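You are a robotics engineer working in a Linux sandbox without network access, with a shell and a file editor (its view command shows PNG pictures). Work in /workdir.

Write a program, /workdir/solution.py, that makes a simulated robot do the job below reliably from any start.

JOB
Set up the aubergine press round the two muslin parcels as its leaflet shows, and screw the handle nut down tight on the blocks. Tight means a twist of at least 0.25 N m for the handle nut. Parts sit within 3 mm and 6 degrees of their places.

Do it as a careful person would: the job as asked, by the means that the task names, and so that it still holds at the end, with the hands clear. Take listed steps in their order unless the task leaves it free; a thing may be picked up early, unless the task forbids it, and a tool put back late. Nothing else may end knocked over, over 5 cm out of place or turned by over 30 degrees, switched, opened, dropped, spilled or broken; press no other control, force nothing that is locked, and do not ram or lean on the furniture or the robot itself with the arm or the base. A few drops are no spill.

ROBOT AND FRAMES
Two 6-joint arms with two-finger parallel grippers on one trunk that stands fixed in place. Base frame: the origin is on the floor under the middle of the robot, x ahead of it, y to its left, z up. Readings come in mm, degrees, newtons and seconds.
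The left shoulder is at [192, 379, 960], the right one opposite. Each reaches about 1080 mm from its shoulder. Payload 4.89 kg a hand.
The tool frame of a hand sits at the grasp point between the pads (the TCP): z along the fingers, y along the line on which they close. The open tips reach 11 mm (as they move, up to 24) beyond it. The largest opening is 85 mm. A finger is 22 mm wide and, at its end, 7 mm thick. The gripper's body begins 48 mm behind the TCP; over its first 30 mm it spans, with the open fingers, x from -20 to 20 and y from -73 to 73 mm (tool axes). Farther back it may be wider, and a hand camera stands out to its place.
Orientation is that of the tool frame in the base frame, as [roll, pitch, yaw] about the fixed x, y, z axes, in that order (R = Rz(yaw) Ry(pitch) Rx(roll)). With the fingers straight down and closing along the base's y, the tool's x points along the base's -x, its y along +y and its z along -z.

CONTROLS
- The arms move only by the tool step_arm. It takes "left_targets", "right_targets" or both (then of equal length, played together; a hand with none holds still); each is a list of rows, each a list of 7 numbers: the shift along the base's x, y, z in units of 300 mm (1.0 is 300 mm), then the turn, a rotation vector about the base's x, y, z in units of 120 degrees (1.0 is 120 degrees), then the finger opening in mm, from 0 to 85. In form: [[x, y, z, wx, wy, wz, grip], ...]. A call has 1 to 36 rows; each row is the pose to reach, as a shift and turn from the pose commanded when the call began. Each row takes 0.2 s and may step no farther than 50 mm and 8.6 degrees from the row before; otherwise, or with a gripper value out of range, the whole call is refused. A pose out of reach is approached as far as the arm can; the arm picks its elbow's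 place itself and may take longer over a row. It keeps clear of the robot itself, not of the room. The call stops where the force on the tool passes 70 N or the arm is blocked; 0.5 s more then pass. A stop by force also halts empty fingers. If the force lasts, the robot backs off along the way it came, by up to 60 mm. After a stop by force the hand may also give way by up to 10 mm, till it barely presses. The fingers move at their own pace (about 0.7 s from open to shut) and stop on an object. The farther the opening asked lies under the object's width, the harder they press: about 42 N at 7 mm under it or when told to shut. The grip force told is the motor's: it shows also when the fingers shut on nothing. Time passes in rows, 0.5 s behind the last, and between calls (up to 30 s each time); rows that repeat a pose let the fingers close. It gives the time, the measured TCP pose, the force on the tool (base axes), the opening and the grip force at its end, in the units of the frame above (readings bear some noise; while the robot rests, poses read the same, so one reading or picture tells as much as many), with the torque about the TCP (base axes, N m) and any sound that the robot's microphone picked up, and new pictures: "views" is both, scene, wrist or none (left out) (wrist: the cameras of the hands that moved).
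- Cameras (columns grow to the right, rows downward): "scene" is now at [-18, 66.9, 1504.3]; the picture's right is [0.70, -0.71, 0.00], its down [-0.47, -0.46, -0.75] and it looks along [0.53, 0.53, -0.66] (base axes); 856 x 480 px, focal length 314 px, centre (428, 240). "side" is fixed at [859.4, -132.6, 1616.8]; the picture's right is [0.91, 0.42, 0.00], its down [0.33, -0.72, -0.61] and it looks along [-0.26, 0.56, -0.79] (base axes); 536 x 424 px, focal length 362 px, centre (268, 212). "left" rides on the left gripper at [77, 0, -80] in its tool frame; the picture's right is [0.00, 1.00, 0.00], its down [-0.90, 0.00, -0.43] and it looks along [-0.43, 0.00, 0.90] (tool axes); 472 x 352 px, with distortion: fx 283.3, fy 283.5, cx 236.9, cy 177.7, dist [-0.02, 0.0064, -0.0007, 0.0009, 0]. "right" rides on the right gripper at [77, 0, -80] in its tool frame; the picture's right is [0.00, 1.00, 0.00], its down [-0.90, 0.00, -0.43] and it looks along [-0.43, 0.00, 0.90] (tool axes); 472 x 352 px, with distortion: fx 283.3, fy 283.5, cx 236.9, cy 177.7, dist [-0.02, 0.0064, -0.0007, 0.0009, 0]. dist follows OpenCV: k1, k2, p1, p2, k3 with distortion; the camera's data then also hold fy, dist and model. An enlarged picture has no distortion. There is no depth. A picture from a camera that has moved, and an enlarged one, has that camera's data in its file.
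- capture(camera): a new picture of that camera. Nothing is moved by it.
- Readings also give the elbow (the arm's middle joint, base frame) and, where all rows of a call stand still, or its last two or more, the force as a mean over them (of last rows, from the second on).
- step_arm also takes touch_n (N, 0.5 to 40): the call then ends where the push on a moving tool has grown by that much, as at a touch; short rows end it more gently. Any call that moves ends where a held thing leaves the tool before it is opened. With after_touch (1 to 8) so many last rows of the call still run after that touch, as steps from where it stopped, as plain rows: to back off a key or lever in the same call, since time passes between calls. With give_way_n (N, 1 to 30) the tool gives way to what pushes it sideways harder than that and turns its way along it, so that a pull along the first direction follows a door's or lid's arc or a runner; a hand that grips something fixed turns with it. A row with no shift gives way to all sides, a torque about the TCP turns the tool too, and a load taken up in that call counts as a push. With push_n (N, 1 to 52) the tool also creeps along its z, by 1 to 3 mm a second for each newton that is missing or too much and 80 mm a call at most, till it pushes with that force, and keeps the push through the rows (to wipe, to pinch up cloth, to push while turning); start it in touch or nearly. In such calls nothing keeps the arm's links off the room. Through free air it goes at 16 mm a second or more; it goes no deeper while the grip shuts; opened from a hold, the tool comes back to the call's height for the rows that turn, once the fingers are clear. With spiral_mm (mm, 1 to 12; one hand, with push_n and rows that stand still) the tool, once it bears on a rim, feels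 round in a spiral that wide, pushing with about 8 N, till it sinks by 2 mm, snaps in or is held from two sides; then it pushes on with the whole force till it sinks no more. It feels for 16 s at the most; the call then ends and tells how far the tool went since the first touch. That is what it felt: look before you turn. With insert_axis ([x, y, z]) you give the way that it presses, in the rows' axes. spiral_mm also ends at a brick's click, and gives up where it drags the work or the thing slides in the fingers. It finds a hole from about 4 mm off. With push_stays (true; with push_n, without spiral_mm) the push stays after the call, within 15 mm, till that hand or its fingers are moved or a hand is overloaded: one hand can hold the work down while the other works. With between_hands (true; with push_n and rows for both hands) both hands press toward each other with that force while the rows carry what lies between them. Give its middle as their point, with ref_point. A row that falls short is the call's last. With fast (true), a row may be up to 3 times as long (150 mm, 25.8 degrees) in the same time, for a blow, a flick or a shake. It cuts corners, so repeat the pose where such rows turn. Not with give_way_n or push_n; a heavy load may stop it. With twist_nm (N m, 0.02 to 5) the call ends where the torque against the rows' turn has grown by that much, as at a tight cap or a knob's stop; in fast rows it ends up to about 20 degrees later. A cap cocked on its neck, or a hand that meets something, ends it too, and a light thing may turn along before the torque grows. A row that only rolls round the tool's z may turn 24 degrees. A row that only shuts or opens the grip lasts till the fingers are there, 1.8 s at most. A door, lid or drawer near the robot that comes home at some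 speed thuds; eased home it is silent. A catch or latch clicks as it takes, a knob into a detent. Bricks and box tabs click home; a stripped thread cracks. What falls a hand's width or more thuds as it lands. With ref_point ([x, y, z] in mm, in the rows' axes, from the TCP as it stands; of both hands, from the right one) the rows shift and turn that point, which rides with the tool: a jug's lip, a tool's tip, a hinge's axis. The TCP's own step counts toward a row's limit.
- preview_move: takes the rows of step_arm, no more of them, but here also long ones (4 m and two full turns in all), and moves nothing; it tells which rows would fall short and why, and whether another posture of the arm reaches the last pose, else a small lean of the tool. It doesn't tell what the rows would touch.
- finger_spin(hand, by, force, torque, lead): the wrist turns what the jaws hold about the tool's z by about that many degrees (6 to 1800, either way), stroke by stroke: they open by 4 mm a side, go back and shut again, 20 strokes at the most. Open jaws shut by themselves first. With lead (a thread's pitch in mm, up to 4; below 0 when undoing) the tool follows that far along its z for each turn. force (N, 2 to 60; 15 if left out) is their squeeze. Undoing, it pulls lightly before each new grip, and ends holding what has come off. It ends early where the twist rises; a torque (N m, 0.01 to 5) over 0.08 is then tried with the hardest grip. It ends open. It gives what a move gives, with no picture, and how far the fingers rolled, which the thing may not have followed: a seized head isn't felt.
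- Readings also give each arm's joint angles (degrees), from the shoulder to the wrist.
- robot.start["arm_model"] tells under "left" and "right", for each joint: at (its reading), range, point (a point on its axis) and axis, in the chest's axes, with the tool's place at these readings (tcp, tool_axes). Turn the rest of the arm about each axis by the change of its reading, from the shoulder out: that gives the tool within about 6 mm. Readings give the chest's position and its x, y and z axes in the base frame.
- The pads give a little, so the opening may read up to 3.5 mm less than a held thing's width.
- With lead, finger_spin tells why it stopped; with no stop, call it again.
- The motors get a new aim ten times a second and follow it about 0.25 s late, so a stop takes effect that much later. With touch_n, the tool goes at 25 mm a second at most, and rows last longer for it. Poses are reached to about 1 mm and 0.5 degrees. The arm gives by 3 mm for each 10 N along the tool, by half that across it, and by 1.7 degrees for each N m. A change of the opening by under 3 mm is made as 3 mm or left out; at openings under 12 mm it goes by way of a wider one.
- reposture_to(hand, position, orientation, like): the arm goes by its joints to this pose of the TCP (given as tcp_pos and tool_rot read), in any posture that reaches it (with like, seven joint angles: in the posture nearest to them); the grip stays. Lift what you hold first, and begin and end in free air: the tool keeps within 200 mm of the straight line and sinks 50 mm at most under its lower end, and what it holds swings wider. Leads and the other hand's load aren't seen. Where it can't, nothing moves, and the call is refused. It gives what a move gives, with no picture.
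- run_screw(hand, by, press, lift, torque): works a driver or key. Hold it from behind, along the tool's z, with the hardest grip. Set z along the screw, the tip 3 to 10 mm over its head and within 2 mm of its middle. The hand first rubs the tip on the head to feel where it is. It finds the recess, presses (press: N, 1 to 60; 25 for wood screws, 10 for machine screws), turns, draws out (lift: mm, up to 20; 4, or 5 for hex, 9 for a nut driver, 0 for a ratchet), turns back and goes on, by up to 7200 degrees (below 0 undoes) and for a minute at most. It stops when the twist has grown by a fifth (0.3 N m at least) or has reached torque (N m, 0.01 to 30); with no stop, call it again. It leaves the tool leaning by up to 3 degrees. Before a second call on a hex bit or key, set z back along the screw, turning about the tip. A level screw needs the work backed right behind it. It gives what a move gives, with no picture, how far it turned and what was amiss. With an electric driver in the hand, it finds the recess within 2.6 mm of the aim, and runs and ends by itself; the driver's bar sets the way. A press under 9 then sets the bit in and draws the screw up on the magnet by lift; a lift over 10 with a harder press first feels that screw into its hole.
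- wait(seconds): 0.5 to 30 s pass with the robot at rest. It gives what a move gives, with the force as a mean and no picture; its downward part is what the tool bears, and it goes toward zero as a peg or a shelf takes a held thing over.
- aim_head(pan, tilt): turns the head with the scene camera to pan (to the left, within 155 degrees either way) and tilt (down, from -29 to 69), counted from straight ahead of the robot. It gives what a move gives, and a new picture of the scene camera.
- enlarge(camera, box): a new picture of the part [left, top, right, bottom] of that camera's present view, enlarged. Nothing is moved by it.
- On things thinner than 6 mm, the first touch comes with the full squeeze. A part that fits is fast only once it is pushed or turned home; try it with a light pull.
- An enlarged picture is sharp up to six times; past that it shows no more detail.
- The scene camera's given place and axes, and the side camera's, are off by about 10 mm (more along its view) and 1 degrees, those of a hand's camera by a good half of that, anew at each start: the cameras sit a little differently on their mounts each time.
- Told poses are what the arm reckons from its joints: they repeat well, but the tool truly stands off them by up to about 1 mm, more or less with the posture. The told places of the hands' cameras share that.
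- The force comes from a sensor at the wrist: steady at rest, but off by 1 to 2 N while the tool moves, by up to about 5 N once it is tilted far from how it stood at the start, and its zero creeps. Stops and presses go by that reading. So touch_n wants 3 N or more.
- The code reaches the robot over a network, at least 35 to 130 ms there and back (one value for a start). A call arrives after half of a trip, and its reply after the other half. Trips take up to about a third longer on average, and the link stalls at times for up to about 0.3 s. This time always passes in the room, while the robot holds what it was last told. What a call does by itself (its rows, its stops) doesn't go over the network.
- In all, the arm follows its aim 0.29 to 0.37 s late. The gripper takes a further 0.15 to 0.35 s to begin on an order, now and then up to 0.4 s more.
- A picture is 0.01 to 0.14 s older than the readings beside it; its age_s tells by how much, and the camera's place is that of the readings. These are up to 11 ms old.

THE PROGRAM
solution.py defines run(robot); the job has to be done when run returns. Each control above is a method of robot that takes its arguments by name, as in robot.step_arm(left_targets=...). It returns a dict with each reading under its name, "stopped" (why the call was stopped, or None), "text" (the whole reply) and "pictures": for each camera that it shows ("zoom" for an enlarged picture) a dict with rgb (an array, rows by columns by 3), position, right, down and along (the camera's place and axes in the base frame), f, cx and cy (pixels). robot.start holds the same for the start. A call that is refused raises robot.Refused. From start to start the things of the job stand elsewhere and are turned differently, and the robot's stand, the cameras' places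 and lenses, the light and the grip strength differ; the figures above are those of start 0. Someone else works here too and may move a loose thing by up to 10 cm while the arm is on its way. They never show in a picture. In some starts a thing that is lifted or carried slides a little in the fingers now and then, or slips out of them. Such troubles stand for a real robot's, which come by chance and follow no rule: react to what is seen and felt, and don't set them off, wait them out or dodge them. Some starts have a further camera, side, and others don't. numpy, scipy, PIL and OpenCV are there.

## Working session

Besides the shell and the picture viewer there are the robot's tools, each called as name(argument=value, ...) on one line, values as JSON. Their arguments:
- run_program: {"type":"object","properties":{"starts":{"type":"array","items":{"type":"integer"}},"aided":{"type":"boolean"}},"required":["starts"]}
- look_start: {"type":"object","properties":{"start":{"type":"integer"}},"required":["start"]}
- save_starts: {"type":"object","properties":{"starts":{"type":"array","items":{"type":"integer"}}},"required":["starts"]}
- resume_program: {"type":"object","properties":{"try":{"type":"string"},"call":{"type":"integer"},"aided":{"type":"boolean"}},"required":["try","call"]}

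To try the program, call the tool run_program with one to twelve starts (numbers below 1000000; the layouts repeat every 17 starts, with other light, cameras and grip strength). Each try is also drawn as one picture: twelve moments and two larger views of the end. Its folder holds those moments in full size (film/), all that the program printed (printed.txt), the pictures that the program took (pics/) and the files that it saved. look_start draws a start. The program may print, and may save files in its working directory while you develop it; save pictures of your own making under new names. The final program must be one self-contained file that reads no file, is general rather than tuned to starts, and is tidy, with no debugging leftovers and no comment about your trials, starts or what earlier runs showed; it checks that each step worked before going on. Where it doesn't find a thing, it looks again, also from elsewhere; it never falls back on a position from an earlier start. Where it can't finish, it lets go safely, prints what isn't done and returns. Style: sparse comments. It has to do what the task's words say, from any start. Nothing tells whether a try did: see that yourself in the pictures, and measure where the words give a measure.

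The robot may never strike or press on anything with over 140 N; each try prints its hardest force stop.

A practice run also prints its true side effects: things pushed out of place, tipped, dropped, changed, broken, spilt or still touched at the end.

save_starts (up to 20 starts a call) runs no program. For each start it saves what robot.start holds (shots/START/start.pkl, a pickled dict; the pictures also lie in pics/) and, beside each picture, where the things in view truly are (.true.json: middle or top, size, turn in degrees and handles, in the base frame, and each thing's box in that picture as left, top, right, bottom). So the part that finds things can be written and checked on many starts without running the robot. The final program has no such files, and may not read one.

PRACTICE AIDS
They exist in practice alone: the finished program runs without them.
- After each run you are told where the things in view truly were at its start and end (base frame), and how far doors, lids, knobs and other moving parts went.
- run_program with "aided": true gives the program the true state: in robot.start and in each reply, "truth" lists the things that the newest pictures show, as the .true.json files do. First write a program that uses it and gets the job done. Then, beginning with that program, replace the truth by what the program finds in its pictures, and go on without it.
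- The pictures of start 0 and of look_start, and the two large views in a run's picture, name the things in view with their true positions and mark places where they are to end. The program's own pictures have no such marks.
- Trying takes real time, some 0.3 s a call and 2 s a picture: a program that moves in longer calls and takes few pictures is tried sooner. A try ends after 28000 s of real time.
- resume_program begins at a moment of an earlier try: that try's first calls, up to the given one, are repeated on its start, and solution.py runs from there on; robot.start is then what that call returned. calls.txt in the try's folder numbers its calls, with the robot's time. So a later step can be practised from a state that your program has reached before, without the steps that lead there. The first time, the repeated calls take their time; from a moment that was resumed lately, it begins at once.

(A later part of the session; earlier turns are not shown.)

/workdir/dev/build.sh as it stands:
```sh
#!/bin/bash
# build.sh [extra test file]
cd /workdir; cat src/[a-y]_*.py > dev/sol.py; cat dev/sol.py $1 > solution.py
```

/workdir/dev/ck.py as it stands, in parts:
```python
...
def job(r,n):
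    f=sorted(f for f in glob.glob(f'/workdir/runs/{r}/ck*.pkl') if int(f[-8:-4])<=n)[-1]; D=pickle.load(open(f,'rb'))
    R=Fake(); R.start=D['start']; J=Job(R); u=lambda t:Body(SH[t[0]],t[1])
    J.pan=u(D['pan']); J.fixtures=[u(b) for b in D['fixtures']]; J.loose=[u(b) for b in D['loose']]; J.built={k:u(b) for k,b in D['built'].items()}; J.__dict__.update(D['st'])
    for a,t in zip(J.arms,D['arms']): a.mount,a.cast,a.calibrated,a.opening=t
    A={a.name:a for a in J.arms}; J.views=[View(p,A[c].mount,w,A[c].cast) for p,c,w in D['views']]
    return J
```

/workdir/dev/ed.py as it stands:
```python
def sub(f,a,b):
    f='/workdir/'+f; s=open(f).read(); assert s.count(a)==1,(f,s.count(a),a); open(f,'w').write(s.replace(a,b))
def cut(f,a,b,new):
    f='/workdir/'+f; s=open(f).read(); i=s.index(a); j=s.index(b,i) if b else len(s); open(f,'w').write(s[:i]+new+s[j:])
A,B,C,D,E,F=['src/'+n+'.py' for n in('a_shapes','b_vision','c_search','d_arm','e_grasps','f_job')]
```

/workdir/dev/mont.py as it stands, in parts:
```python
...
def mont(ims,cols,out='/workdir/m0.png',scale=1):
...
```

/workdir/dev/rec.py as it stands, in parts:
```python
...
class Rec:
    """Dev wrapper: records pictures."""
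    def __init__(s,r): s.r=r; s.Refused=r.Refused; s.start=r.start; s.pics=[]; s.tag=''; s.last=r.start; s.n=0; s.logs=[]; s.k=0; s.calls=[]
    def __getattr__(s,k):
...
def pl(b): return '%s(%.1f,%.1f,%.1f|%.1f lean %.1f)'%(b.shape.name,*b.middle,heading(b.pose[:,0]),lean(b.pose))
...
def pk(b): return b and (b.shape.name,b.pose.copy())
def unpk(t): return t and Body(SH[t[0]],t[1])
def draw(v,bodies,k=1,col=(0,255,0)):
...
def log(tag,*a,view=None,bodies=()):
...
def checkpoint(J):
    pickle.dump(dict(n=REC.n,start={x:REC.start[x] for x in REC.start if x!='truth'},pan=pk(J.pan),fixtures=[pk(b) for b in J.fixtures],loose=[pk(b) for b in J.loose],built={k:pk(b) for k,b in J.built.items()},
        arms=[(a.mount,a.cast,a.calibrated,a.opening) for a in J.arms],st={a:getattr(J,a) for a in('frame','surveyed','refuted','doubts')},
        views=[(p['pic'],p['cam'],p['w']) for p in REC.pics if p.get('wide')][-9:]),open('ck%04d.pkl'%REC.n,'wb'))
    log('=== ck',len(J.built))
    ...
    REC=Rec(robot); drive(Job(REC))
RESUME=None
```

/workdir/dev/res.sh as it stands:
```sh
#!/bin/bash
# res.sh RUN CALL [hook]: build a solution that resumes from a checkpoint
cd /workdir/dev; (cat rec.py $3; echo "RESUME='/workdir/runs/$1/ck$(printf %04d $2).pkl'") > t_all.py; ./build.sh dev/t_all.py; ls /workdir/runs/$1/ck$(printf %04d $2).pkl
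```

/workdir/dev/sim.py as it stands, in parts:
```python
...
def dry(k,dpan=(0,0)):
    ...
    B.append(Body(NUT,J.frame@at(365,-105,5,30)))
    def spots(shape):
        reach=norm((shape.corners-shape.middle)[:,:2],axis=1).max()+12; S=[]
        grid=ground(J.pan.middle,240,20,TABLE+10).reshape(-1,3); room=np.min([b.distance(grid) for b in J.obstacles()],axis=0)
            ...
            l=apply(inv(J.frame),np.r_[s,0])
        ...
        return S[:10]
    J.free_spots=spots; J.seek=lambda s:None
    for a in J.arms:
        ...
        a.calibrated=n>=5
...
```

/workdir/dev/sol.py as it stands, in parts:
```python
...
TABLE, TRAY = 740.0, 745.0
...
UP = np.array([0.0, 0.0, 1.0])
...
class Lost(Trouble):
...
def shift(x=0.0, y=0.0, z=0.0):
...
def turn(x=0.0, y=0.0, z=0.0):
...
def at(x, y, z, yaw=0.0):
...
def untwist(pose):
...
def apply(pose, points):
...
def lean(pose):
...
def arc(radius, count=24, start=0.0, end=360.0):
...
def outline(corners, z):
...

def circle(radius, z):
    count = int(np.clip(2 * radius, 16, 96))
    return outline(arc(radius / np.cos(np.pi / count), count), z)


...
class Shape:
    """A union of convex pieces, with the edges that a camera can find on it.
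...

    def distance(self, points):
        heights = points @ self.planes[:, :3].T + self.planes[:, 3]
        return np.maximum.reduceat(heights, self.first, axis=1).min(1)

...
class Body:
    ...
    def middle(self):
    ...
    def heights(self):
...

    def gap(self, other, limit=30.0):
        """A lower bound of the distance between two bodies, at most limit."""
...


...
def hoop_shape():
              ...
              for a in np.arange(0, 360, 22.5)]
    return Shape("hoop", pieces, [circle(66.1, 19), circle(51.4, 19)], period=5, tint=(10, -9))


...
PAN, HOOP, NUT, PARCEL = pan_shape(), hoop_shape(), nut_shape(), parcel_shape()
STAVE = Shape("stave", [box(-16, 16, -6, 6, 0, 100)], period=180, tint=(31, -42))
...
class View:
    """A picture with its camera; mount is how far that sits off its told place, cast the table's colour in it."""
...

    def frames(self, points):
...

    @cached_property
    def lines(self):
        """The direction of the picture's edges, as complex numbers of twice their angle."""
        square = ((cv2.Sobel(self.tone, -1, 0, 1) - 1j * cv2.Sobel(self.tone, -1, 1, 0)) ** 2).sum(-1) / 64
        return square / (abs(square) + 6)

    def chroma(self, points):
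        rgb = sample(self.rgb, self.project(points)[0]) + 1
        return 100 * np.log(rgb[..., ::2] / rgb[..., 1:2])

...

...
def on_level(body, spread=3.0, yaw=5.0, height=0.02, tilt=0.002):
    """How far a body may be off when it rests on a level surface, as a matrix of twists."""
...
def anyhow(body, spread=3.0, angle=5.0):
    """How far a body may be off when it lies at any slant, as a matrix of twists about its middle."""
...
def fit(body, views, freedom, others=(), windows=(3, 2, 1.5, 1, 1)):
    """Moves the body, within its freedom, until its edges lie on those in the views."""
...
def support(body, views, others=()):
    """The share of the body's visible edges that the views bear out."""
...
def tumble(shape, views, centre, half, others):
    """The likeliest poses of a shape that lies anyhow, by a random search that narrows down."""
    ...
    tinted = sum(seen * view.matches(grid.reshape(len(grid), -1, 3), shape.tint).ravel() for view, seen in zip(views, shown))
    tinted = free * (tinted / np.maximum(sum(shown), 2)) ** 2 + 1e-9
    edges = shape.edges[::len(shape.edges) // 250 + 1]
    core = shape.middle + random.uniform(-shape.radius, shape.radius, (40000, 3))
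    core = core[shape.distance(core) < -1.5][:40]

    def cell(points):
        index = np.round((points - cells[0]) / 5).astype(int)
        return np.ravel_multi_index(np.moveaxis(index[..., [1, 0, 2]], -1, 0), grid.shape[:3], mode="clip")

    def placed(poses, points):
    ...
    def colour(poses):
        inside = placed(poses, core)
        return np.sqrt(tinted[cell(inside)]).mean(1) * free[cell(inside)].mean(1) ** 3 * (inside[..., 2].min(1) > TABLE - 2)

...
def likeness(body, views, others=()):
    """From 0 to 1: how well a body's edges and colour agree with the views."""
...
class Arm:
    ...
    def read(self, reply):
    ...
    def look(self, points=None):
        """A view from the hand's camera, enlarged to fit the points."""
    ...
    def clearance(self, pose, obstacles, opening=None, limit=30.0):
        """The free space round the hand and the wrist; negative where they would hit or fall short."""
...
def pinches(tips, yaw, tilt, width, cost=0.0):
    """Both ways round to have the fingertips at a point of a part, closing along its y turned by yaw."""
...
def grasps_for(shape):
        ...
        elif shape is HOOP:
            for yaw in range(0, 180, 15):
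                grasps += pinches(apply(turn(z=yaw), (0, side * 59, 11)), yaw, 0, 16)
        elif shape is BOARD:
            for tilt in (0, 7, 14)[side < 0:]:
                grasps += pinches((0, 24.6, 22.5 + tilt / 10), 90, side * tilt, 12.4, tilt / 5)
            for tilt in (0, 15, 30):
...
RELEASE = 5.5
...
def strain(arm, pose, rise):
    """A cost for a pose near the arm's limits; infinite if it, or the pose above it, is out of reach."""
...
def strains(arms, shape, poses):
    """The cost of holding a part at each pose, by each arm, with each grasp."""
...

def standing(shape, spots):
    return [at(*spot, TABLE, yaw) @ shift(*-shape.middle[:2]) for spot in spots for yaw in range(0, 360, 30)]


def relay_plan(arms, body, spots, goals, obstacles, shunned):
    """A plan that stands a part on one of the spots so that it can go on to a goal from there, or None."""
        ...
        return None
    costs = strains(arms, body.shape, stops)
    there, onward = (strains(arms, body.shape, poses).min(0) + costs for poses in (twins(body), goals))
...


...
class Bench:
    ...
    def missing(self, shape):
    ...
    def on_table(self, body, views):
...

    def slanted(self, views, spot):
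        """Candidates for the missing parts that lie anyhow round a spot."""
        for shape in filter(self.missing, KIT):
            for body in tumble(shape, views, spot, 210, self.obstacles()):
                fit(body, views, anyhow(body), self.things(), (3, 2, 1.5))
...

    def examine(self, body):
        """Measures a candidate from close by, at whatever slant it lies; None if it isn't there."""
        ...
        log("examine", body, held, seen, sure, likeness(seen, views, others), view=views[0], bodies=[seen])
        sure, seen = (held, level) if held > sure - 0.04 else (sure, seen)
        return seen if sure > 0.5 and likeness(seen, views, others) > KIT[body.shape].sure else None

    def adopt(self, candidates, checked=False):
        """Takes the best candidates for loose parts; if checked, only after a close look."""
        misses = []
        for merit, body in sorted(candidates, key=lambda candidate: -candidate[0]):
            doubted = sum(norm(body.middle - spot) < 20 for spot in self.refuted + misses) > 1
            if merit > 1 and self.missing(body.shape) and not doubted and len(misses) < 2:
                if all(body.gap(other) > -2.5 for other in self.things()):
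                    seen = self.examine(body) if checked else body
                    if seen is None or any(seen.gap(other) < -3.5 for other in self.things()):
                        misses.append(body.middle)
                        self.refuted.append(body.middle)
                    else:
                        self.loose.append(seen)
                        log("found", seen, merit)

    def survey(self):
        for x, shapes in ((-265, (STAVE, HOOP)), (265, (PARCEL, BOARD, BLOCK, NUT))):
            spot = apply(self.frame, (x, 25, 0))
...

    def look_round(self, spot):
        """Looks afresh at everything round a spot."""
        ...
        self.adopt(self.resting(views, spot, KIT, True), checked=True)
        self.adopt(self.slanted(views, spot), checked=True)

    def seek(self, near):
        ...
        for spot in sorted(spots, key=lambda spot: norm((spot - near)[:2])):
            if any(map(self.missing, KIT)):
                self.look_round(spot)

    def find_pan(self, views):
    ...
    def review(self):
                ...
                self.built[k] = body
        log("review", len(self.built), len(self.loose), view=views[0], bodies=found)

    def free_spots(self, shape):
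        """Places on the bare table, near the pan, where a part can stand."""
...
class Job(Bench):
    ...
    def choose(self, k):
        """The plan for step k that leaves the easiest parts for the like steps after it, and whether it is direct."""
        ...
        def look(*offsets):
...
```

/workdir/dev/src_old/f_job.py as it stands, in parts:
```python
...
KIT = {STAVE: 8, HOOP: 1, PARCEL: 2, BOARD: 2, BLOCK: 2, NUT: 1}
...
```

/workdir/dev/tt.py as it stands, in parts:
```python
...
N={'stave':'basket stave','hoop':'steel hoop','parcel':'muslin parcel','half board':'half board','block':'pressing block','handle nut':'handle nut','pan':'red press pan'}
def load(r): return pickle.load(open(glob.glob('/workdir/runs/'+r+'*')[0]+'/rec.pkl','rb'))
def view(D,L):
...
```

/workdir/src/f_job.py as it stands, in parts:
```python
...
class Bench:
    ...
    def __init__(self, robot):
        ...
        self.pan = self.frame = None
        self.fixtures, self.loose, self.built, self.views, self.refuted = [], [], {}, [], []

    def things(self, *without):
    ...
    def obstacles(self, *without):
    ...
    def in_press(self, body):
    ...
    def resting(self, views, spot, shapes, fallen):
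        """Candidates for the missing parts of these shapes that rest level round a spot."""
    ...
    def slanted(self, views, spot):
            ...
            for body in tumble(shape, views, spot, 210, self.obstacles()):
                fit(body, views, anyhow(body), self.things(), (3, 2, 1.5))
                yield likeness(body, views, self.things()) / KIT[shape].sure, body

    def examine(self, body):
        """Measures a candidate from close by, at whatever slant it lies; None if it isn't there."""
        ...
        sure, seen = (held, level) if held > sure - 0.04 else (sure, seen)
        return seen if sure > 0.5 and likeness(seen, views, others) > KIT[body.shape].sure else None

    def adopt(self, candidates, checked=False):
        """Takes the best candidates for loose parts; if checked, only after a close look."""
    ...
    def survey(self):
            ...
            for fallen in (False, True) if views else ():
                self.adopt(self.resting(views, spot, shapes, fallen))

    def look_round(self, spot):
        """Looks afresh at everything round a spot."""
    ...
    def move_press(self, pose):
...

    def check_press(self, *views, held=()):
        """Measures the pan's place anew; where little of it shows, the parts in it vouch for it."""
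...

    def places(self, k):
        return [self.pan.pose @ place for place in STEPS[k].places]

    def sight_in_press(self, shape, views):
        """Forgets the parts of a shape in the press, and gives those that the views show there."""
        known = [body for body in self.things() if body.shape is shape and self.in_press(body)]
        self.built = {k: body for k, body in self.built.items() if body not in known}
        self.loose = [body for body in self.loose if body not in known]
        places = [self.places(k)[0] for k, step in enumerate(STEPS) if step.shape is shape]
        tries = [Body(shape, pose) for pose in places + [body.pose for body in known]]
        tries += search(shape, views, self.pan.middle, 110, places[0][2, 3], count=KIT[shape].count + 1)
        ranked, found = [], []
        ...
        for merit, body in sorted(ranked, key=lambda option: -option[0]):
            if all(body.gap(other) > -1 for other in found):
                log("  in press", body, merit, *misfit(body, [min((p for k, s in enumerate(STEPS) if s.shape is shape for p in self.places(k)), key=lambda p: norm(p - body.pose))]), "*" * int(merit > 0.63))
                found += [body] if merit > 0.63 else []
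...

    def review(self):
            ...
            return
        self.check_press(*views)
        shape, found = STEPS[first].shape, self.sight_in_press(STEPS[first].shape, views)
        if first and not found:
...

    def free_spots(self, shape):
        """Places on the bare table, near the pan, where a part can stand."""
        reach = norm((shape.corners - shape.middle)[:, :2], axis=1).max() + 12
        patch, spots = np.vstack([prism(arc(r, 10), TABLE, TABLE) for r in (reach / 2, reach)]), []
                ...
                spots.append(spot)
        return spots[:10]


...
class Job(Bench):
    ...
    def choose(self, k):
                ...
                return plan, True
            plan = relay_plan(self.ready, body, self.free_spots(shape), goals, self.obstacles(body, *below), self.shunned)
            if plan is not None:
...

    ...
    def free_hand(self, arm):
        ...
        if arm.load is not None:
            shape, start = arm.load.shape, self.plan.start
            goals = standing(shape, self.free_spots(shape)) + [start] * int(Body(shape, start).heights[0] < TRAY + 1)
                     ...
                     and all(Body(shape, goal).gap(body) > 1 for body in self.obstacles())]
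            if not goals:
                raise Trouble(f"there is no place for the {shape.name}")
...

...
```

View /workdir/m0.png

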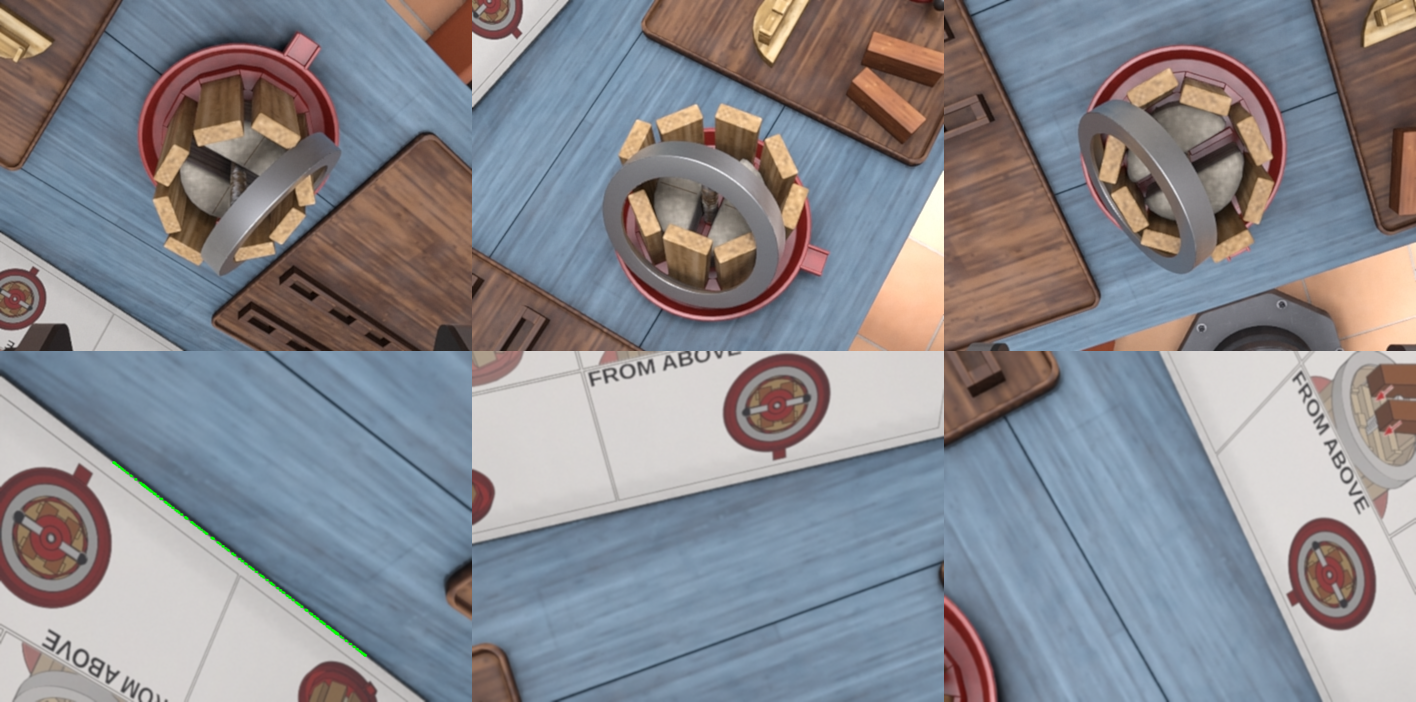

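```bash
cd /workdir/dev; cat > z2.py <<'E'
from ed import *
sub(A,'''def circle(radius, z):
    count = int(np.clip(2 * radius, 16, 96))
    return outline(arc(radius / np.cos(np.pi / count), count), z)
''','''def circle(radius, z, face=1, wall=0):
    """The round edge between a level face that looks up or down and a wall that looks out or in."""
    count = int(np.clip(2 * radius, 16, 96))
    edges = outline(arc(radius / np.cos(np.pi / count), count), z)
    edges[:, 6:9], edges[:, 9:12] = face * UP, wall * edges[:, :3] * (1, 1, 0) / radius
    return edges
''')
sub(A,'''    return Shape("hoop", pieces, [circle(66.1, 19), circle(51.4, 19)], period''','''    edges = [circle(66.1, 19, 1, 1), circle(51.4, 19, 1, -1), circle(66.8, 0, -1, 1)]
    return Shape("hoop", pieces, edges, period''')
sub(E,'''            for yaw in range(0, 180, 15):
                grasps += pinches(apply(turn(z=yaw), (0, side * 59, 11)), yaw, 0, 16)
''','''            for yaw in range(0, 180, 15):
                grasps += pinches(apply(turn(z=yaw), (0, side * 59, 11)), yaw, 0, 16)
            for yaw, tilt in product(range(0, 180, 30), (-40, -20, 20, 40)):
                grasps += pinches(apply(turn(z=yaw), (0, side * 59, 9 + abs(tilt) / 10)), yaw, tilt, 17, 3)
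''')
cut(E,"def standing(","    costs = strains(arms, body.shape, stops)",'''def relay_plan(arms, body, stops, goals, obstacles, shunned):
    """A plan that stands a part at one of the stops so that it can go on to a goal from there, or None."""
    if not stops:
        return None
''')
cut(F,"    def free_spots(self, shape):","        reach = norm(",'''    def stops(self, shape):
        """Poses in which a part can stand for a while: on the bare table near the pan, or where one of its kind stood."""
''')
sub(F,'''        return spots[:10]
''','''        places = [(*spot, TABLE) for spot in spots[:10]]
        places += [(*home.middle[:2], home.heights[0]) for home in self.homes if home.shape is shape]
        poses = [at(*place, yaw) @ shift(*-shape.middle[:2]) for place in places for yaw in range(0, 360, 30)]
        return [pose for pose in poses if min(map(Body(shape, pose).gap, self.obstacles())) > 4]
''')
sub(F,"self.fixtures, self.loose, self.built, self.views, self.refuted = [], [], {}, [], []","self.fixtures, self.loose, self.built = [], [], {}\n        self.views, self.homes, self.refuted = [], [], []")
sub(F,'''                self.adopt(self.resting(views, spot, shapes, fallen))
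''','''                self.adopt(self.resting(views, spot, shapes, fallen))
        self.homes = [Body(body.shape, body.pose) for body in self.loose if body.shape is not STAVE and lean(body.pose) < 5]
''')
sub(F,"relay_plan(self.ready, body, self.free_spots(shape), goals,","relay_plan(self.ready, body, self.stops(shape), goals,")
cut(F,"            shape, start = arm.load.shape, self.plan.start","            if not goals:",'''            shape = arm.load.shape
            goals = [goal for goal in self.stops(shape) if strain(arm, goal @ inv(arm.load.pose), 60) < 5
                     and arm.clearance(goal @ inv(arm.load.pose), self.obstacles(), min(85, arm.width + RELEASE)) > 0]
''')
sub(F,'''                fit(body, views, anyhow(body), self.things(), (3, 2, 1.5))
                yield likeness(body, views, self.things()) / KIT[shape].sure, body
''','''                fit(body, views, anyhow(body), self.things(), (3, 2, 1.5))
                if body.heights[0] < TRAY + 15 or min(map(body.gap, self.things())) < 5:
                    yield likeness(body, views, self.things()) / max(KIT[shape].sure, 0.36), body
''')
sub(F,"if sure > 0.5 and likeness(seen","if sure > 0.6 and likeness(seen")
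cut(F,"    def check_press(self","    def places(",'''    def measure_pan(self, views, held=()):
        """Measures the pan's place anew; False if too little of it shows there."""
        pan, others = Body(PAN, self.pan.pose), [*filter(self.in_press, self.things(self.pan)), *held]
        fit(pan, views, on_level(pan, 2, 1), others, (2, 1.5, 1, 0.8))
        log("pan", untwist(inv(self.pan.pose) @ pan.pose)[[0, 1, 5]], support(pan, views, others), view=views[0], bodies=[pan] + others)
        if support(pan, views, others) < 0.45:
            return False
        self.move_press(pan.pose)
        return True

    def check_press(self, view, held=()):
        """Makes sure of the press's place; where little of the pan shows, the parts in it vouch for it."""
        if not self.measure_pan([view], held):
            if sum(support(body, [view], [*self.things(body), *held]) > 0.6 for body in self.built.values()) < 2:
                raise Lost(self.pan)

''')
sub(F,'''        """Forgets the parts of a shape in the press, and gives those that the views show there."""
        known = [body for body in self.things() if body.shape is shape and self.in_press(body)]
''','''        """Forgets the parts of a shape in the press, and gives those that the views show there.

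        While a part is missing it may hide others, so those already set are kept.
        """
        doubted = self.loose if any(map(self.missing, KIT)) else self.things()
        known = [body for body in doubted if body.shape is shape and self.in_press(body)]
''')
sub(F,"            if all(body.gap(other) > -1 for other in found):\n","            if all(body.gap(other) > -1 for other in found + self.things() if other.shape is shape):\n")
sub(F,"        self.check_press(*views)\n","        self.measure_pan(views)\n")
sub('dev/rec.py',"('frame','surveyed','refuted','doubts')}","('frame','surveyed','refuted','doubts')},homes=[pk(b) for b in J.homes]")
sub('dev/rec.py',"    J.__dict__.update(D['st'])\n","    J.__dict__.update(D['st']); J.homes=[unpk(b) for b in D.get('homes') or [t for t in D['loose'] if t[0]!='stave']]\n")
sub('dev/ck.py',"J.__dict__.update(D['st'])","J.__dict__.update(D['st']); J.homes=[u(b) for b in D.get('homes') or [t for t in D['loose'] if t[0]!='stave']]")
sub('dev/sim.py',"J.free_spots=spots;","J.stops=lambda sh:[at(*s,TABLE,y)@shift(*-sh.middle[:2]) for s in spots(sh) for y in range(0,360,30)];")
E
python z2.py; ./build.sh dev/rec.py; grep -n "self.plan\b" ../src/f_job.py | head; cat > z3.py <<'E'
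from ck import *
def case(r,n,shape,spot,zoom=False):
    D=load(r); P=[p for p in D['pics'] if (p['wide'] or zoom) and p['n']>n][:3]
    V=[View(p['pic'],D['arms'][p['cam']][0],p['w'],D['arms'][p['cam']][1]) for p in P]
    J=job(r,P[0]['n']); J.loose=[b for b in J.loose if b.shape is not shape or shape is STAVE]; O=J.things()
    t=time.time(); B=tumble(shape,V,spot,80 if zoom else 210,J.obstacles()); R=[]
    for b in B:
        fit(b,V,anyhow(b),O,(3,2,1.5)); R.append((likeness(b,V,O),support(b,V,O),b))
    print(r,'%.1f s'%(time.time()-t),{(tuple(t['centre']),t['tilt']) for p in P for t in p['truth'] or [] if t['name']==N[shape.name]})
    R.sort(key=lambda x:-x[0])
    for l,s,b in R[:8:2]: print('  %.2f %.2f'%(l,s),pl(b),b.heights[0].round(1))
    return V,R,J
if __name__=='__main__':
    V,R,J=case('021_start12',254,HOOP,(759,-57))
    V,R,J=case('021_start12',264,HOOP,(756,-27),True)
    mont([draw(v,[R[0][2]]) for v in V],3)
E
python z3.py; cat > z7.py <<'E'
from tt import *
for r in ('020_start8','019_start2','019_start10','019_start13','019_start14'):
    D=load(r); o=[]
    for L in D['logs']:
        if L['bodies'] and L['bodies'][0][0]=='hoop' and L['tag'] in('look','hold','seat','placed'):
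            b=Body(HOOP,L['bodies'][0][1]); v=view(D,L); p=b.pose; fit(b,[v],on_level(b)); o.append('%.2f/%.1f'%(support(b,[v]),norm((b.pose-p)[:2,3])))
    print(r,*o)
E
python z7.py
```

```text
297:        self.doubts, self.shunned, self.plan = [], Counter(), None
653:            self.plan, direct = self.choose(todo[0])
654:            arm = self.plan.arm
655:            log("plan", todo[0], self.plan.body, arm.name, lean(self.plan.grasp.pose), self.plan.grasp.width, self.plan.opening, self.plan.cost, "direct" if direct else "RELAY %s" % self.plan.goal[:2, 3])
656:            self.shunned[arm, id(self.plan.grasp)] += 1
657:            self.take(self.plan)
659:                self.put(arm, todo[0], self.plan.goal)
663:                self.set_down(arm, self.plan.goal)
021_start12 15.6 s {((756.0, -27.0, 833.0), 57)}
  0.48 0.71 hoop(935.9,-160.8,827.9|67.0 lean 46.5) 772.7
  0.44 0.65 hoop(971.1,-122.3,795.5|78.7 lean 46.5) 740.5
  0.43 0.63 hoop(950.5,-59.1,824.6|-100.1 lean 46.5) 769.6
  0.40 0.61 hoop(939.1,-75.4,834.5|99.1 lean 46.5) 779.4
021_start12 11.8 s {((756.0, -27.0, 833.0), 57)}
  0.50 0.81 hoop(756.4,-26.2,831.9|159.8 lean 56.7) 770.7
  0.50 0.80 hoop(756.3,-26.1,830.9|-65.5 lean 57.0) 769.5
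  0.17 0.33 hoop(771.4,-22.0,838.4|-58.3 lean 54.0) 778.7
  0.16 0.43 hoop(780.3,38.1,799.5|77.1 lean 69.2) 733.7
020_start8 0.88/0.0 0.81/0.0 0.94/0.0 0.91/0.0 0.97/0.1 0.94/0.0
019_start2 0.95/0.0 0.95/0.0 0.88/0.0 0.90/0.0 0.97/0.1 0.95/0.0
019_start10 0.91/0.0 0.88/0.1 0.91/0.1 0.92/0.1 0.97/0.1 0.93/0.0
019_start13 0.87/0.0 0.87/0.0 0.92/0.1 0.94/0.1 0.94/0.1 0.90/0.0
019_start14 0.95/0.0 0.93/0.0 0.94/0.0 0.94/0.1 0.93/0.1 0.92/0.0
```

View /workdir/m0.png

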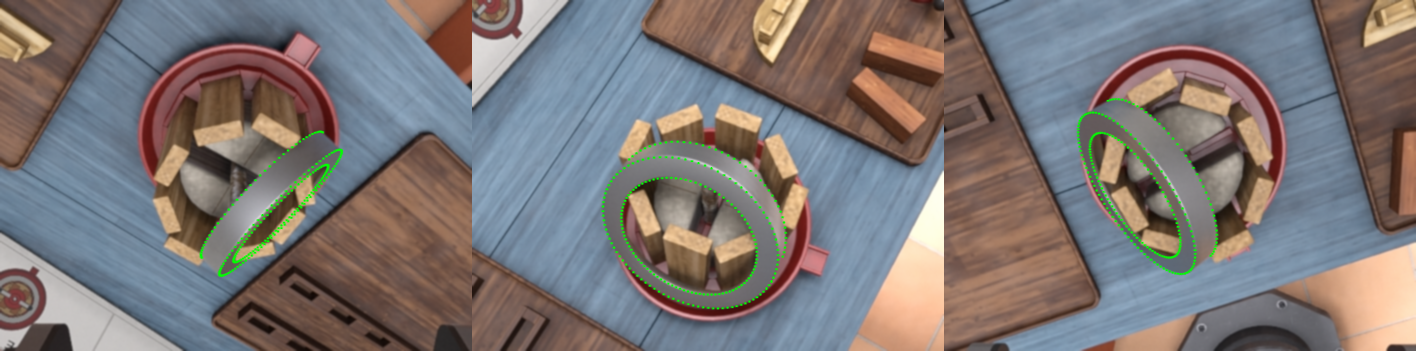

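```bash
cd /workdir/dev; cat > z2.py <<'E'
from ed import *
sub(C,'''    tinted = free * (tinted''','''    free &= sum(view.frames(cells) for view in views) > 1
    tinted = free * (tinted''')
sub(F,'''    def slanted(self, views, spot):''','''    def slanted(self, views, spot, half):''')
sub(F,"tumble(shape, views, spot, 210, self","tumble(shape, views, spot, half, self")
sub(F,"if body.heights[0] < TRAY + 15 or min(map(body.gap, self.things())) < 5:","if self.on_table(body, views) and (body.heights[0] < TRAY + 15 or min(map(body.gap, self.things())) < 5):")
sub(F,"self.adopt(self.slanted(views, spot), checked=True)","self.adopt(self.slanted(views, spot, 210), checked=True)")
sub(F,'''view=views[0], bodies=found)
''','''view=views[0], bodies=found)
        self.adopt(self.slanted(views, self.pan.middle, 120), checked=True)
''')
sub(F,"self.doubts, self.shunned, self.plan = [], Counter(), None","self.doubts, self.shunned = [], Counter()")
s=open('/workdir/'+F).read().replace('self.plan','plan'); open('/workdir/'+F,'w').write(s)
E
python z2.py; ./build.sh dev/rec.py; python z3.py; grep "=== ck" ../runs/021_start12/log.txt | sed -n 1,6p; sed -n '253,258p' ../runs/021_start12/calls.txt; sed -i 's/^QUOTA=.*/QUOTA={PARCEL:1,STAVE:3,HOOP:0,BOARD:1,BLOCK:1,NUT:1}/' hook_drop.py; ./res.sh 021_start12 258 hook_drop.py
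```

```text
021_start12 15.8 s {((756.0, -27.0, 833.0), 57)}
  0.44 0.64 hoop(978.1,-108.3,789.9|-123.6 lean 46.5) 734.8
  0.43 0.62 hoop(967.1,-107.6,801.4|-129.3 lean 46.5) 746.2
  0.42 0.63 hoop(946.6,-78.6,826.3|77.2 lean 46.5) 771.1
  0.39 0.60 hoop(961.0,-85.3,810.4|-109.5 lean 46.5) 755.4
021_start12 13.3 s {((756.0, -27.0, 833.0), 57)}
  0.51 0.81 hoop(756.4,-26.2,831.9|106.8 lean 56.6) 771.0
  0.50 0.81 hoop(756.4,-26.2,832.1|13.0 lean 56.6) 771.0
  0.21 0.44 hoop(842.2,37.4,797.2|133.6 lean 70.8) 731.1
  0.18 0.32 hoop(761.8,-23.0,839.6|-136.9 lean 56.4) 778.6
 208  464s === ck 9
 217  514s === ck 9
 229  540s === ck 9
 243  578s === ck 10
 257  606s === ck 10
 299  737s === ck 5
253 600.0 s step_arm
254 601.1 s wait
255 602.7 s step_arm
256 603.8 s wait
257 605.6 s step_arm
258 609.2 s step_armls: cannot access '/workdir/runs/021_start12/ck0258.pkl': No such file or directory
```

```bash
cd /workdir/dev; cat > z2.py <<'E'
from ed import *
sub(F,'''        sure, seen = (held, level) if held > sure - 0.04 else (sure, seen)
        return seen if sure > 0.6 and likeness''','''        seen = level if held > sure - 0.04 else seen
        sure = np.median([support(seen, [view], others) for view in views])
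        return seen if sure > 0.6 and likeness''')
E
python z2.py; ./res.sh 021_start12 257 hook_drop.py
```

```text
/workdir/runs/021_start12/ck0257.pkl
```

resume_program(try="021_start12", call=257, aided=true)

```text
start 12: the program ran to its end; ended at 8360 s after 2230 calls; force stops 0; side effects: none; picture: runs/022_start12/film.png
truly, at the start (base frame, mm): red press pan middle [750.0, -60.0, 813.0], turned -81.0 degrees; basket stave middle [827.0, 175.0, 795.0], turned -79.0 degrees; basket stave middle [888.0, 261.0, 795.0], turned 80.0 degrees; basket stave middle [987.0, 265.0, 790.0], turned -44.0 degrees; basket stave middle [769.0, 303.0, 795.0], turned -124.0 degrees; basket stave middle [920.0, 290.0, 795.0], turned -90.0 degrees; basket stave middle [952.0, 194.0, 795.0], turned 98.0 degrees; basket stave middle [689.0, 85.0, 795.0], turned -140.0 degrees; basket stave middle [886.0, 83.0, 795.0], turned 20.0 degrees; steel hoop middle [737.0, 200.0, 754.0], turned -90.0 degrees; muslin parcel middle [889.0, -271.0, 771.0], turned 99.0 degrees; half board middle [809.0, -268.0, 758.0], turned -88.0 degrees; pressing block middle [678.0, -235.0, 757.0], turned 75.0 degrees; muslin parcel middle [882.0, -382.0, 771.0], turned -88.0 degrees; half board middle [813.0, -384.0, 758.0], turned -88.0 degrees; pressing block middle [684.0, -286.0, 757.0], turned 100.0 degrees
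truly, at the end (base frame, mm): red press pan middle [750.0, -60.0, 813.0], turned -81.0 degrees; basket stave middle [727.0, -102.0, 802.0], turned 144.0 degrees; basket stave middle [741.0, -12.0, 807.0], turned 8.0 degrees; basket stave middle [709.0, -67.0, 802.0], turned -81.0 degrees; basket stave middle [776.0, -11.0, 806.0], turned 142.0 degrees; basket stave middle [709.0, -29.0, 804.0], turned 54.0 degrees; basket stave middle [767.0, -112.0, 802.0], turned -172.0 degrees; basket stave middle [803.0, -90.0, 802.0], turned -126.0 degrees; basket stave middle [812.0, -50.0, 802.0], turned -81.0 degrees; steel hoop middle [727.0, -26.0, 824.0], turned 36.0 degrees; muslin parcel middle [784.0, -57.0, 792.0], turned -77.0 degrees; half board middle [809.0, -268.0, 758.0], turned -88.0 degrees; pressing block middle [678.0, -235.0, 757.0], turned 75.0 degrees; muslin parcel middle [734.0, -65.0, 792.0], turned 98.0 degrees; half board middle [813.0, -384.0, 758.0], turned -88.0 degrees; pressing block middle [684.0, -286.0, 757.0], turned 100.0 degrees
stave x8 13.0/21; hoop x1 48.6/62; parcel x2 4.3/4; half b x2 338.4/7; block x2 241.5/24
NOT DONE no stave can be brought to its place 6 t=8360 ['no hoop can be brought to its place', 'no hoop can be brought to its place', 'no hoop can be brought to its place', 'no hoop can be brought to its place', 'no hoop can be brought to its place', "the stave isn't where it was", "the stave isn't where it was", 'no stave can be brought to its place', 'no stave can be brought to its place', 'no stave can be brought to its place', 'no stave can be brought to its place', 'no stave can be brought to its place', 'no stave can be brought to its place', 'no stave can be brought to its place', 'no stave can be brought to its place',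 'no stave can be brought to its place', 'no stave can be brought to its place', 'no stave can be brought to its place']
```

```bash
cd /workdir; grep -E "TROUBLE|DROP|draw|SLID|found|examine|gone|plan|WRONG|review| look | down | grip " runs/022_start12/log.txt | head -48 | cut -c1-160
```

```text
 271  635s review 10 5
 278  675s examine hoop(962.9,-123.2,804.0|-155.9 lean 46.5) 0.16 hoop(984.2,-134.4,828.6|-130.0 lean 69.5) 0.48 0.32
 284  694s examine hoop(946.6,-88.2,814.2|-3.8 lean 53.0) 0.16 hoop(986.2,-81.0,832.7|-95.7 lean 80.2) 0.51 0.34
 296  723s review 10 5
 309  786s examine hoop(632.1,72.8,808.3|-144.4 lean 72.7) 0.21 hoop(614.2,106.4,793.7|91.3 lean 85.9) 0.46 0.25
 322  835s examine hoop(632.2,-208.9,806.5|-117.1 lean 72.0) 0.20 hoop(595.3,-226.1,794.7|96.6 lean 74.6) 0.51 0.22
 343  913s examine hoop(977.0,-188.2,817.1|84.0 lean 66.4) 0.19 hoop(989.0,-148.1,820.5|77.7 lean 72.2) 0.47 0.31
 369  986s review 10 5
 389 1078s examine hoop(630.8,-208.9,802.2|88.1 lean 72.1) 0.20 hoop(605.0,-225.1,797.2|-167.8 lean 86.6) 0.47 0.21
 417 1177s TROUBLE no hoop can be brought to its place
 433 1217s review 10 5
 440 1256s examine hoop(962.4,-87.0,792.6|-16.7 lean 52.5) 0.15 hoop(982.6,-107.6,813.8|-89.6 lean 77.2) 0.45 0.30
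 448 1285s examine hoop(966.6,-64.8,805.8|-146.6 lean 46.0) 0.14 hoop(923.8,-77.5,803.5|73.0 lean 83.7) 0.51 0.30
 460 1314s review 10 5
 473 1374s examine hoop(631.9,79.6,808.2|74.1 lean 72.7) 0.20 hoop(617.0,114.6,801.5|-114.4 lean 69.2) 0.42 0.20
 520 1535s review 10 5
 562 1707s TROUBLE no hoop can be brought to its place
 578 1747s review 10 5
 585 1791s examine hoop(963.5,-65.3,809.4|-124.9 lean 46.1) 0.18 hoop(967.3,-33.6,831.5|-12.5 lean 55.5) 0.49 0.29
 591 1807s examine hoop(966.0,-114.9,801.2|-59.9 lean 46.0) 0.18 hoop(984.1,-137.1,833.6|56.7 lean 83.1) 0.53 0.35
 603 1834s review 10 5
 657 2015s review 10 5
 677 2099s examine hoop(635.7,-193.4,817.9|17.3 lean 72.1) 0.23 hoop(628.1,-167.2,814.5|101.3 lean 77.3) 0.42 0.20
 705 2188s TROUBLE no hoop can be brought to its place
 721 2225s review 10 5
 728 2259s examine hoop(967.9,-92.6,801.2|-41.5 lean 46.0) 0.18 hoop(988.8,-82.6,833.7|-154.7 lean 69.9) 0.49 0.32
 736 2287s examine hoop(968.3,-26.2,793.4|0.6 lean 52.3) 0.16 hoop(988.8,9.1,804.2|128.9 lean 68.9) 0.43 0.25
 748 2313s review 10 5
 761 2370s examine hoop(988.4,122.1,790.0|3.8 lean 52.9) 0.20 hoop(1002.5,125.6,824.8|-34.6 lean 74.7) 0.52 0.32
 808 2519s review 10 5
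 821 2572s examine hoop(627.6,98.6,793.3|-98.4 lean 72.8) 0.23 hoop(619.4,132.7,793.5|107.1 lean 68.6) 0.48 0.22
 856 2688s TROUBLE no hoop can be brought to its place
 872 2726s review 10 5
 879 2768s examine hoop(962.5,-41.8,798.9|110.5 lean 52.3) 0.22 hoop(997.4,-43.6,816.9|-87.9 lean 68.5) 0.49 0.35
 885 2780s examine hoop(946.9,-65.1,815.6|121.5 lean 52.4) 0.16 hoop(988.6,-70.3,823.0|89.6 lean 79.9) 0.73 0.48
 885 2780s found hoop(988.6,-70.3,823.0|89.6 lean 79.9) 1.05
 885 2780s TROUBLE no hoop can be brought to its place
 901 2819s review 5 7
 914 2877s examine stave(824.8,-284.2,780.1|-121.3 lean 75.0) 0.23 stave(804.5,-267.1,784.5|-177.5 lean 64.4) 0.42 0.24
 926 2903s review 5 8
 932 2922s examine stave(750.8,-11.1,822.4|9.8 lean 10.3) 0.43 stave(751.9,-13.9,830.8|-170.7 lean 7.3) 0.57 0.35
 932 2922s found stave(751.9,-13.9,830.8|-170.7 lean 7.3) 1.03
 973 3072s plan 4 stave(751.9,-13.9,830.8|-170.7 lean 7.3) right 0.00 12 28 1.09 direct
 976 3093s look stave(755.4,-13.4,830.8|-169.9 lean 7.3) [ 3.46  0.48 -0.  ] 0.55
 977 3096s down [ 0.59  1.17 -7.75 -0.09  0.15  0.14] [ 0.   1.8 -1. ] stopped in row 13 (right
 978 3096s look stave(756.4,-13.0,830.8|-169.4 lean 7.3) [1.   0.39 0.  ] 0.50
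 979 3098s TROUBLE the stave isn't where it was
 996 3128s review 5 7
```

```bash
cd /workdir/dev; cat > z2.py <<'E'
from ed import *
sub(A,'''    def distance(self, points):
        heights''','''    @cached_property
    def core(self):
        """Points spread through the shape's inside."""
        points = np.random.default_rng(0).uniform(self.corners.min(0), self.corners.max(0), (3000, 3))
        return points[self.distance(points) < -1.5][:40]

    def distance(self, points):
        heights''')
sub(A,'''    def gap(self, other''','''    def overlap(self, others):
        """The share of the body that lies inside the others."""
        core = apply(self.pose, self.shape.core)
        return np.any([other.distance(core) < 0 for other in others], axis=0).mean()

    def gap(self, other''')
cut(C,"    core = shape.middle + random","\n    def cell(","")
sub(C,"inside = placed(poses, core)","inside = placed(poses, shape.core)")
cut(F,"    def adopt(self","    def survey(",'''    def adopt(self, candidates, checked=False):
        """Takes the best candidates for loose parts; if checked, only after a close look."""
        misses = 0
        for merit, body in sorted(candidates, key=lambda candidate: -candidate[0]):
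            doubted = sum(norm(body.middle - spot) < 30 for spot in self.refuted) > 1
            if merit > 1 and self.missing(body.shape) and body.overlap(self.things()) < 0.15 and not doubted:
                seen = self.examine(body) if checked else body
                if seen is not None and seen.overlap(self.things()) < 0.15:
                    self.loose.append(seen)
                    log("found", seen, merit)
                else:
                    self.refuted.append(body.middle)
                    misses += 1
                    if misses == 2:
                        return

''')
sub(F,'''            if any(map(self.missing, KIT)):
                self.look_round(spot)
''','''            if any(map(self.missing, KIT)) and self.vain_searches < 2:
                self.look_round(spot)
        self.vain_searches += any(map(self.missing, KIT))
''')
sub(F,"self.views, self.homes, self.refuted = [], [], []","self.views, self.homes, self.refuted, self.vain_searches = [], [], [], 0")
sub('dev/rec.py',"            s.n+=1\n","            s.n+=1\n            if _time.time()-s.t0>CAP: raise TimeoutError('dev cap')\n")
sub('dev/rec.py',"s.k=0; s.calls=[]","s.k=0; s.calls=[]; s.t0=_time.time()")
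sub('dev/rec.py',"RESUME=None","RESUME=None; CAP=3000")
E
python z2.py; ./build.sh dev/rec.py; cat > z5.py <<'E'
from z3 import *
V,R,J=case('021_start12',264,HOOP,(756,-27),True); b=R[0][2]
print(b.overlap(J.things()),sorted(round(b.gap(o),1) for o in J.things())[:5])
J.loose.append(b); t=time.time()
p,d=J.choose(10); print(pl(p.body),d,p.goal[:2,3],p.cost,p.opening,lean(p.grasp.pose),lean(p.start@p.grasp.pose),(p.start@p.grasp.pose)[:3,3],time.time()-t)
E
python z5.py
```

```text
021_start12 10.7 s {((756.0, -27.0, 833.0), 57)}
  0.50 0.80 hoop(756.5,-26.4,832.2|164.2 lean 56.8) 771.0
  0.49 0.79 hoop(756.5,-26.3,832.0|-176.7 lean 56.7) 771.0
  0.17 0.43 hoop(764.8,28.5,793.0|12.3 lean 57.9) 731.2
  0.15 0.33 hoop(819.4,29.3,788.8|-159.5 lean 56.2) 727.8
0.075 [np.float64(-7.6), np.float64(-7.1), np.float64(-5.9), np.float64(-5.7), np.float64(-5.6)]
hoop(756.5,-26.4,832.2|164.2 lean 56.8) True [758.81 -57.72] 0.0 32 0.0 56.7887269312686 [786.33  24.53 806.74] 0.8752014636993408
```

```bash
cd /workdir/dev; sed -i 's/CAP=3000/CAP=1800/' rec.py; ./res.sh 021_start12 257 hook_drop.py
```

```text
/workdir/runs/021_start12/ck0257.pkl
```

resume_program(try="021_start12", call=257, aided=true)

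```text
start 12: the program ran to its end; ended at 1633 s after 447 calls; force stops 0; side effects: none; picture: runs/023_start12/film.png
truly, at the start (base frame, mm): red press pan middle [750.0, -60.0, 813.0], turned -81.0 degrees; basket stave middle [827.0, 175.0, 795.0], turned -79.0 degrees; basket stave middle [888.0, 261.0, 795.0], turned 80.0 degrees; basket stave middle [987.0, 265.0, 790.0], turned -44.0 degrees; basket stave middle [769.0, 303.0, 795.0], turned -124.0 degrees; basket stave middle [920.0, 290.0, 795.0], turned -90.0 degrees; basket stave middle [952.0, 194.0, 795.0], turned 98.0 degrees; basket stave middle [689.0, 85.0, 795.0], turned -140.0 degrees; basket stave middle [886.0, 83.0, 795.0], turned 20.0 degrees; steel hoop middle [737.0, 200.0, 754.0], turned -90.0 degrees; muslin parcel middle [889.0, -271.0, 771.0], turned 99.0 degrees; half board middle [809.0, -268.0, 758.0], turned -88.0 degrees; pressing block middle [678.0, -235.0, 757.0], turned 75.0 degrees; muslin parcel middle [882.0, -382.0, 771.0], turned -88.0 degrees; half board middle [813.0, -384.0, 758.0], turned -88.0 degrees; pressing block middle [684.0, -286.0, 757.0], turned 100.0 degrees
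truly, at the end (base frame, mm): red press pan middle [750.0, -60.0, 813.0], turned -81.0 degrees; basket stave middle [727.0, -102.0, 802.0], turned 143.0 degrees; basket stave middle [750.0, -6.0, 802.0], turned 9.0 degrees; basket stave middle [706.0, -67.0, 802.0], turned -81.0 degrees; basket stave middle [791.0, -15.0, 802.0], turned 144.0 degrees; basket stave middle [715.0, -27.0, 802.0], turned 54.0 degrees; basket stave middle [767.0, -112.0, 802.0], turned -171.0 degrees; basket stave middle [802.0, -91.0, 802.0], turned -126.0 degrees; basket stave middle [812.0, -51.0, 802.0], turned -82.0 degrees; steel hoop middle [758.0, -58.0, 845.0], turned -58.0 degrees; muslin parcel middle [785.0, -55.0, 792.0], turned -79.0 degrees; half board middle [785.0, -56.0, 831.0], turned -82.0 degrees; pressing block middle [762.0, -76.0, 852.0], turned 97.0 degrees; muslin parcel middle [734.0, -64.0, 792.0], turned 98.0 degrees; half board middle [733.0, -62.0, 831.0], turned 98.0 degrees; pressing block middle [757.0, -42.0, 852.0], turned -84.0 degrees
stave x8 1.0/1; hoop x1 1.2/0; parcel x2 1.4/2; half b x2 1.4/1; block x2 1.2/3
tight 16 t=1633 ['a hoop seems to sit wrong', 'the half board slipped out', 'forced drop', "the right arm didn't arrive (stopped in row ", 'forced drop']
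```

```bash
cd /workdir; cat > dev/lg.sh <<'E'
#!/bin/bash
# lg.sh RUN [from] [to] [extra pattern]
awk -v a=${2:-0} -v b=${3:-99999} '$1>=a && $1<=b' /workdir/runs/$1/log.txt | grep -E "TROUBLE|DROP|draw|SLID|examine|gone|WRONG|review|RELAY|JUDGE${4:+|$4}" | sed -E 's/ lean / L/g; s/\.[0-9]([,|])/\1/g; s/ +/ /g' | cut -c1-150
E
chmod +x dev/lg.sh; dev/lg.sh 023_start12 0 9999 "plan" | head -70
```

```text
 271 635s review 10 5
 278 669s examine hoop(966,-71,806|-94.5 L46.5) 0.15 hoop(992,-72,823|86.2 L69.2) 0.50 0.32
 284 686s examine hoop(947,-104,810|133.9 L53.1) 0.19 hoop(950,-88,828|-5.2 L49.7) 0.46 0.28
 296 713s review 10 5
 316 796s examine hoop(632,-208,808|84.0 L72.0) 0.19 hoop(604,-224,799|-91.6 L86.2) 0.48 0.20
 356 915s review 10 5
 362 938s examine hoop(756,-26,832|-159.1 L56.6) 0.87 hoop(756,-26,832|-159.1 L56.7) 0.88 0.54
 362 938s plan 10 hoop(756,-26,832|-159.0 L56.6) left 0.00 16 32 0.00 direct
 378 978s placed 10 [-2.21 1.56 -0.02] 0.10 0.93 WRONG
 378 978s TROUBLE a hoop seems to sit wrong
 396 1015s review 11 5
 396 1015s plan 11 half board(810,-266,758|-88.1 L0.0) right 0.00 12.40 28.40 0.38 direct
 411 1040s TROUBLE the half board slipped out
 427 1069s review 11 5
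 427 1069s plan 11 half board(786,-59,831|-91.6 L1.0) right 0.00 12.40 28.40 1.73 direct
 437 1088s DROP half board 2 3 half board(793,-53,880|-81.7 L0.4)
 437 1088s TROUBLE forced drop
 453 1116s review 11 5
 453 1116s plan 11 half board(787,-58,831|-90.9 L1.0) left 0.00 12.40 28.40 2.64 direct
 469 1147s plan 12 half board(813,-383,758|-88.4 L0.0) right 0.00 12.40 28.40 0.00 RELAY [ 809.98 -293.17]
 482 1176s plan 12 half board(809,-266,758|0.0 L0.0) right 0.00 12.40 28.40 0.38 direct
 491 1192s TROUBLE the right arm didn't arrive (stopped in row 6 (right hand): the held thing left the tool; the commanded pose is now the measured on
 507 1222s examine half board(809,-263,758|1.7 L0.0) 0.84 half board(809,-263,757|1.7 L0.1) 0.83 0.71
 507 1222s plan 12 half board(809,-263,757|1.7 L0.0) right 0.00 12.40 28.40 1.38 direct
 521 1253s plan 13 block(677,-233,757|74.0 L0.0) right 0.00 72 85 1.46 direct
 531 1273s DROP block 7 10 block(755,-33,884|97.8 L0.1)
 531 1273s TROUBLE forced drop
 547 1303s review 13 2
 553 1322s examine block(643,-156,750|109.8 L1.6) 0.84 block(643,-155,751|109.8 L0.3) 0.91 0.86
 553 1322s plan 13 block(683,-285,757|100.0 L0.0) right 0.00 72 85 1.46 direct
 569 1360s plan 14 block(643,-155,751|109.8 L0.3) right 10.00 72 85 2.27 direct
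 583 1391s plan 15 handle nut(709,-383,763|126.7 L0.0) right 0.00 29.50 45.50 0.00 direct
 699 1623s JUDGE stave x8 1.0/1; hoop x1 1.2/0; parcel x2 1.4/2; half b x2 1.4/1; block x2 1.2/3
```

```bash
cd /workdir/dev; cat > z5.py <<'E'
from z3 import *
for n in (265,290,350):
    V,R,J=case('023_start12',n,HOOP,(751,-59),True); b=R[0][2]
    print(b.overlap(J.things()),J.on_table(b,V), [(round(m,2),pl(b)) for m,b in sorted(J.slanted(V,J.pan.middle,120),key=lambda x:-x[0])[:2]])
E
python z5.py | grep -v "^  0.[0-2]"
```

```text
023_start12 8.9 s {((756.0, -27.0, 833.0), 57)}
  0.49 0.78 hoop(756.5,-26.4,831.7|-7.2 lean 56.6) 770.5
0.05 True [(np.float64(0.7), 'hoop(874.2,-49.1,807.6|132.8 lean 62.5)'), (np.float64(0.67), 'hoop(643.8,-44.8,799.8|100.8 lean 62.1)')]
023_start12 8.4 s {((756.0, -27.0, 833.0), 57)}
0.0 True [(np.float64(0.73), 'hoop(634.0,-27.5,809.4|72.5 lean 71.4)'), (np.float64(0.72), 'hoop(630.9,-43.5,800.2|94.4 lean 71.4)')]
023_start12 10.2 s {((756.0, -27.0, 833.0), 57)}
0.0 True [(np.float64(1.39), 'hoop(756.3,-26.4,832.7|32.2 lean 56.9)'), (np.float64(0.76), 'hoop(630.5,-44.5,799.2|114.6 lean 71.4)')]
```

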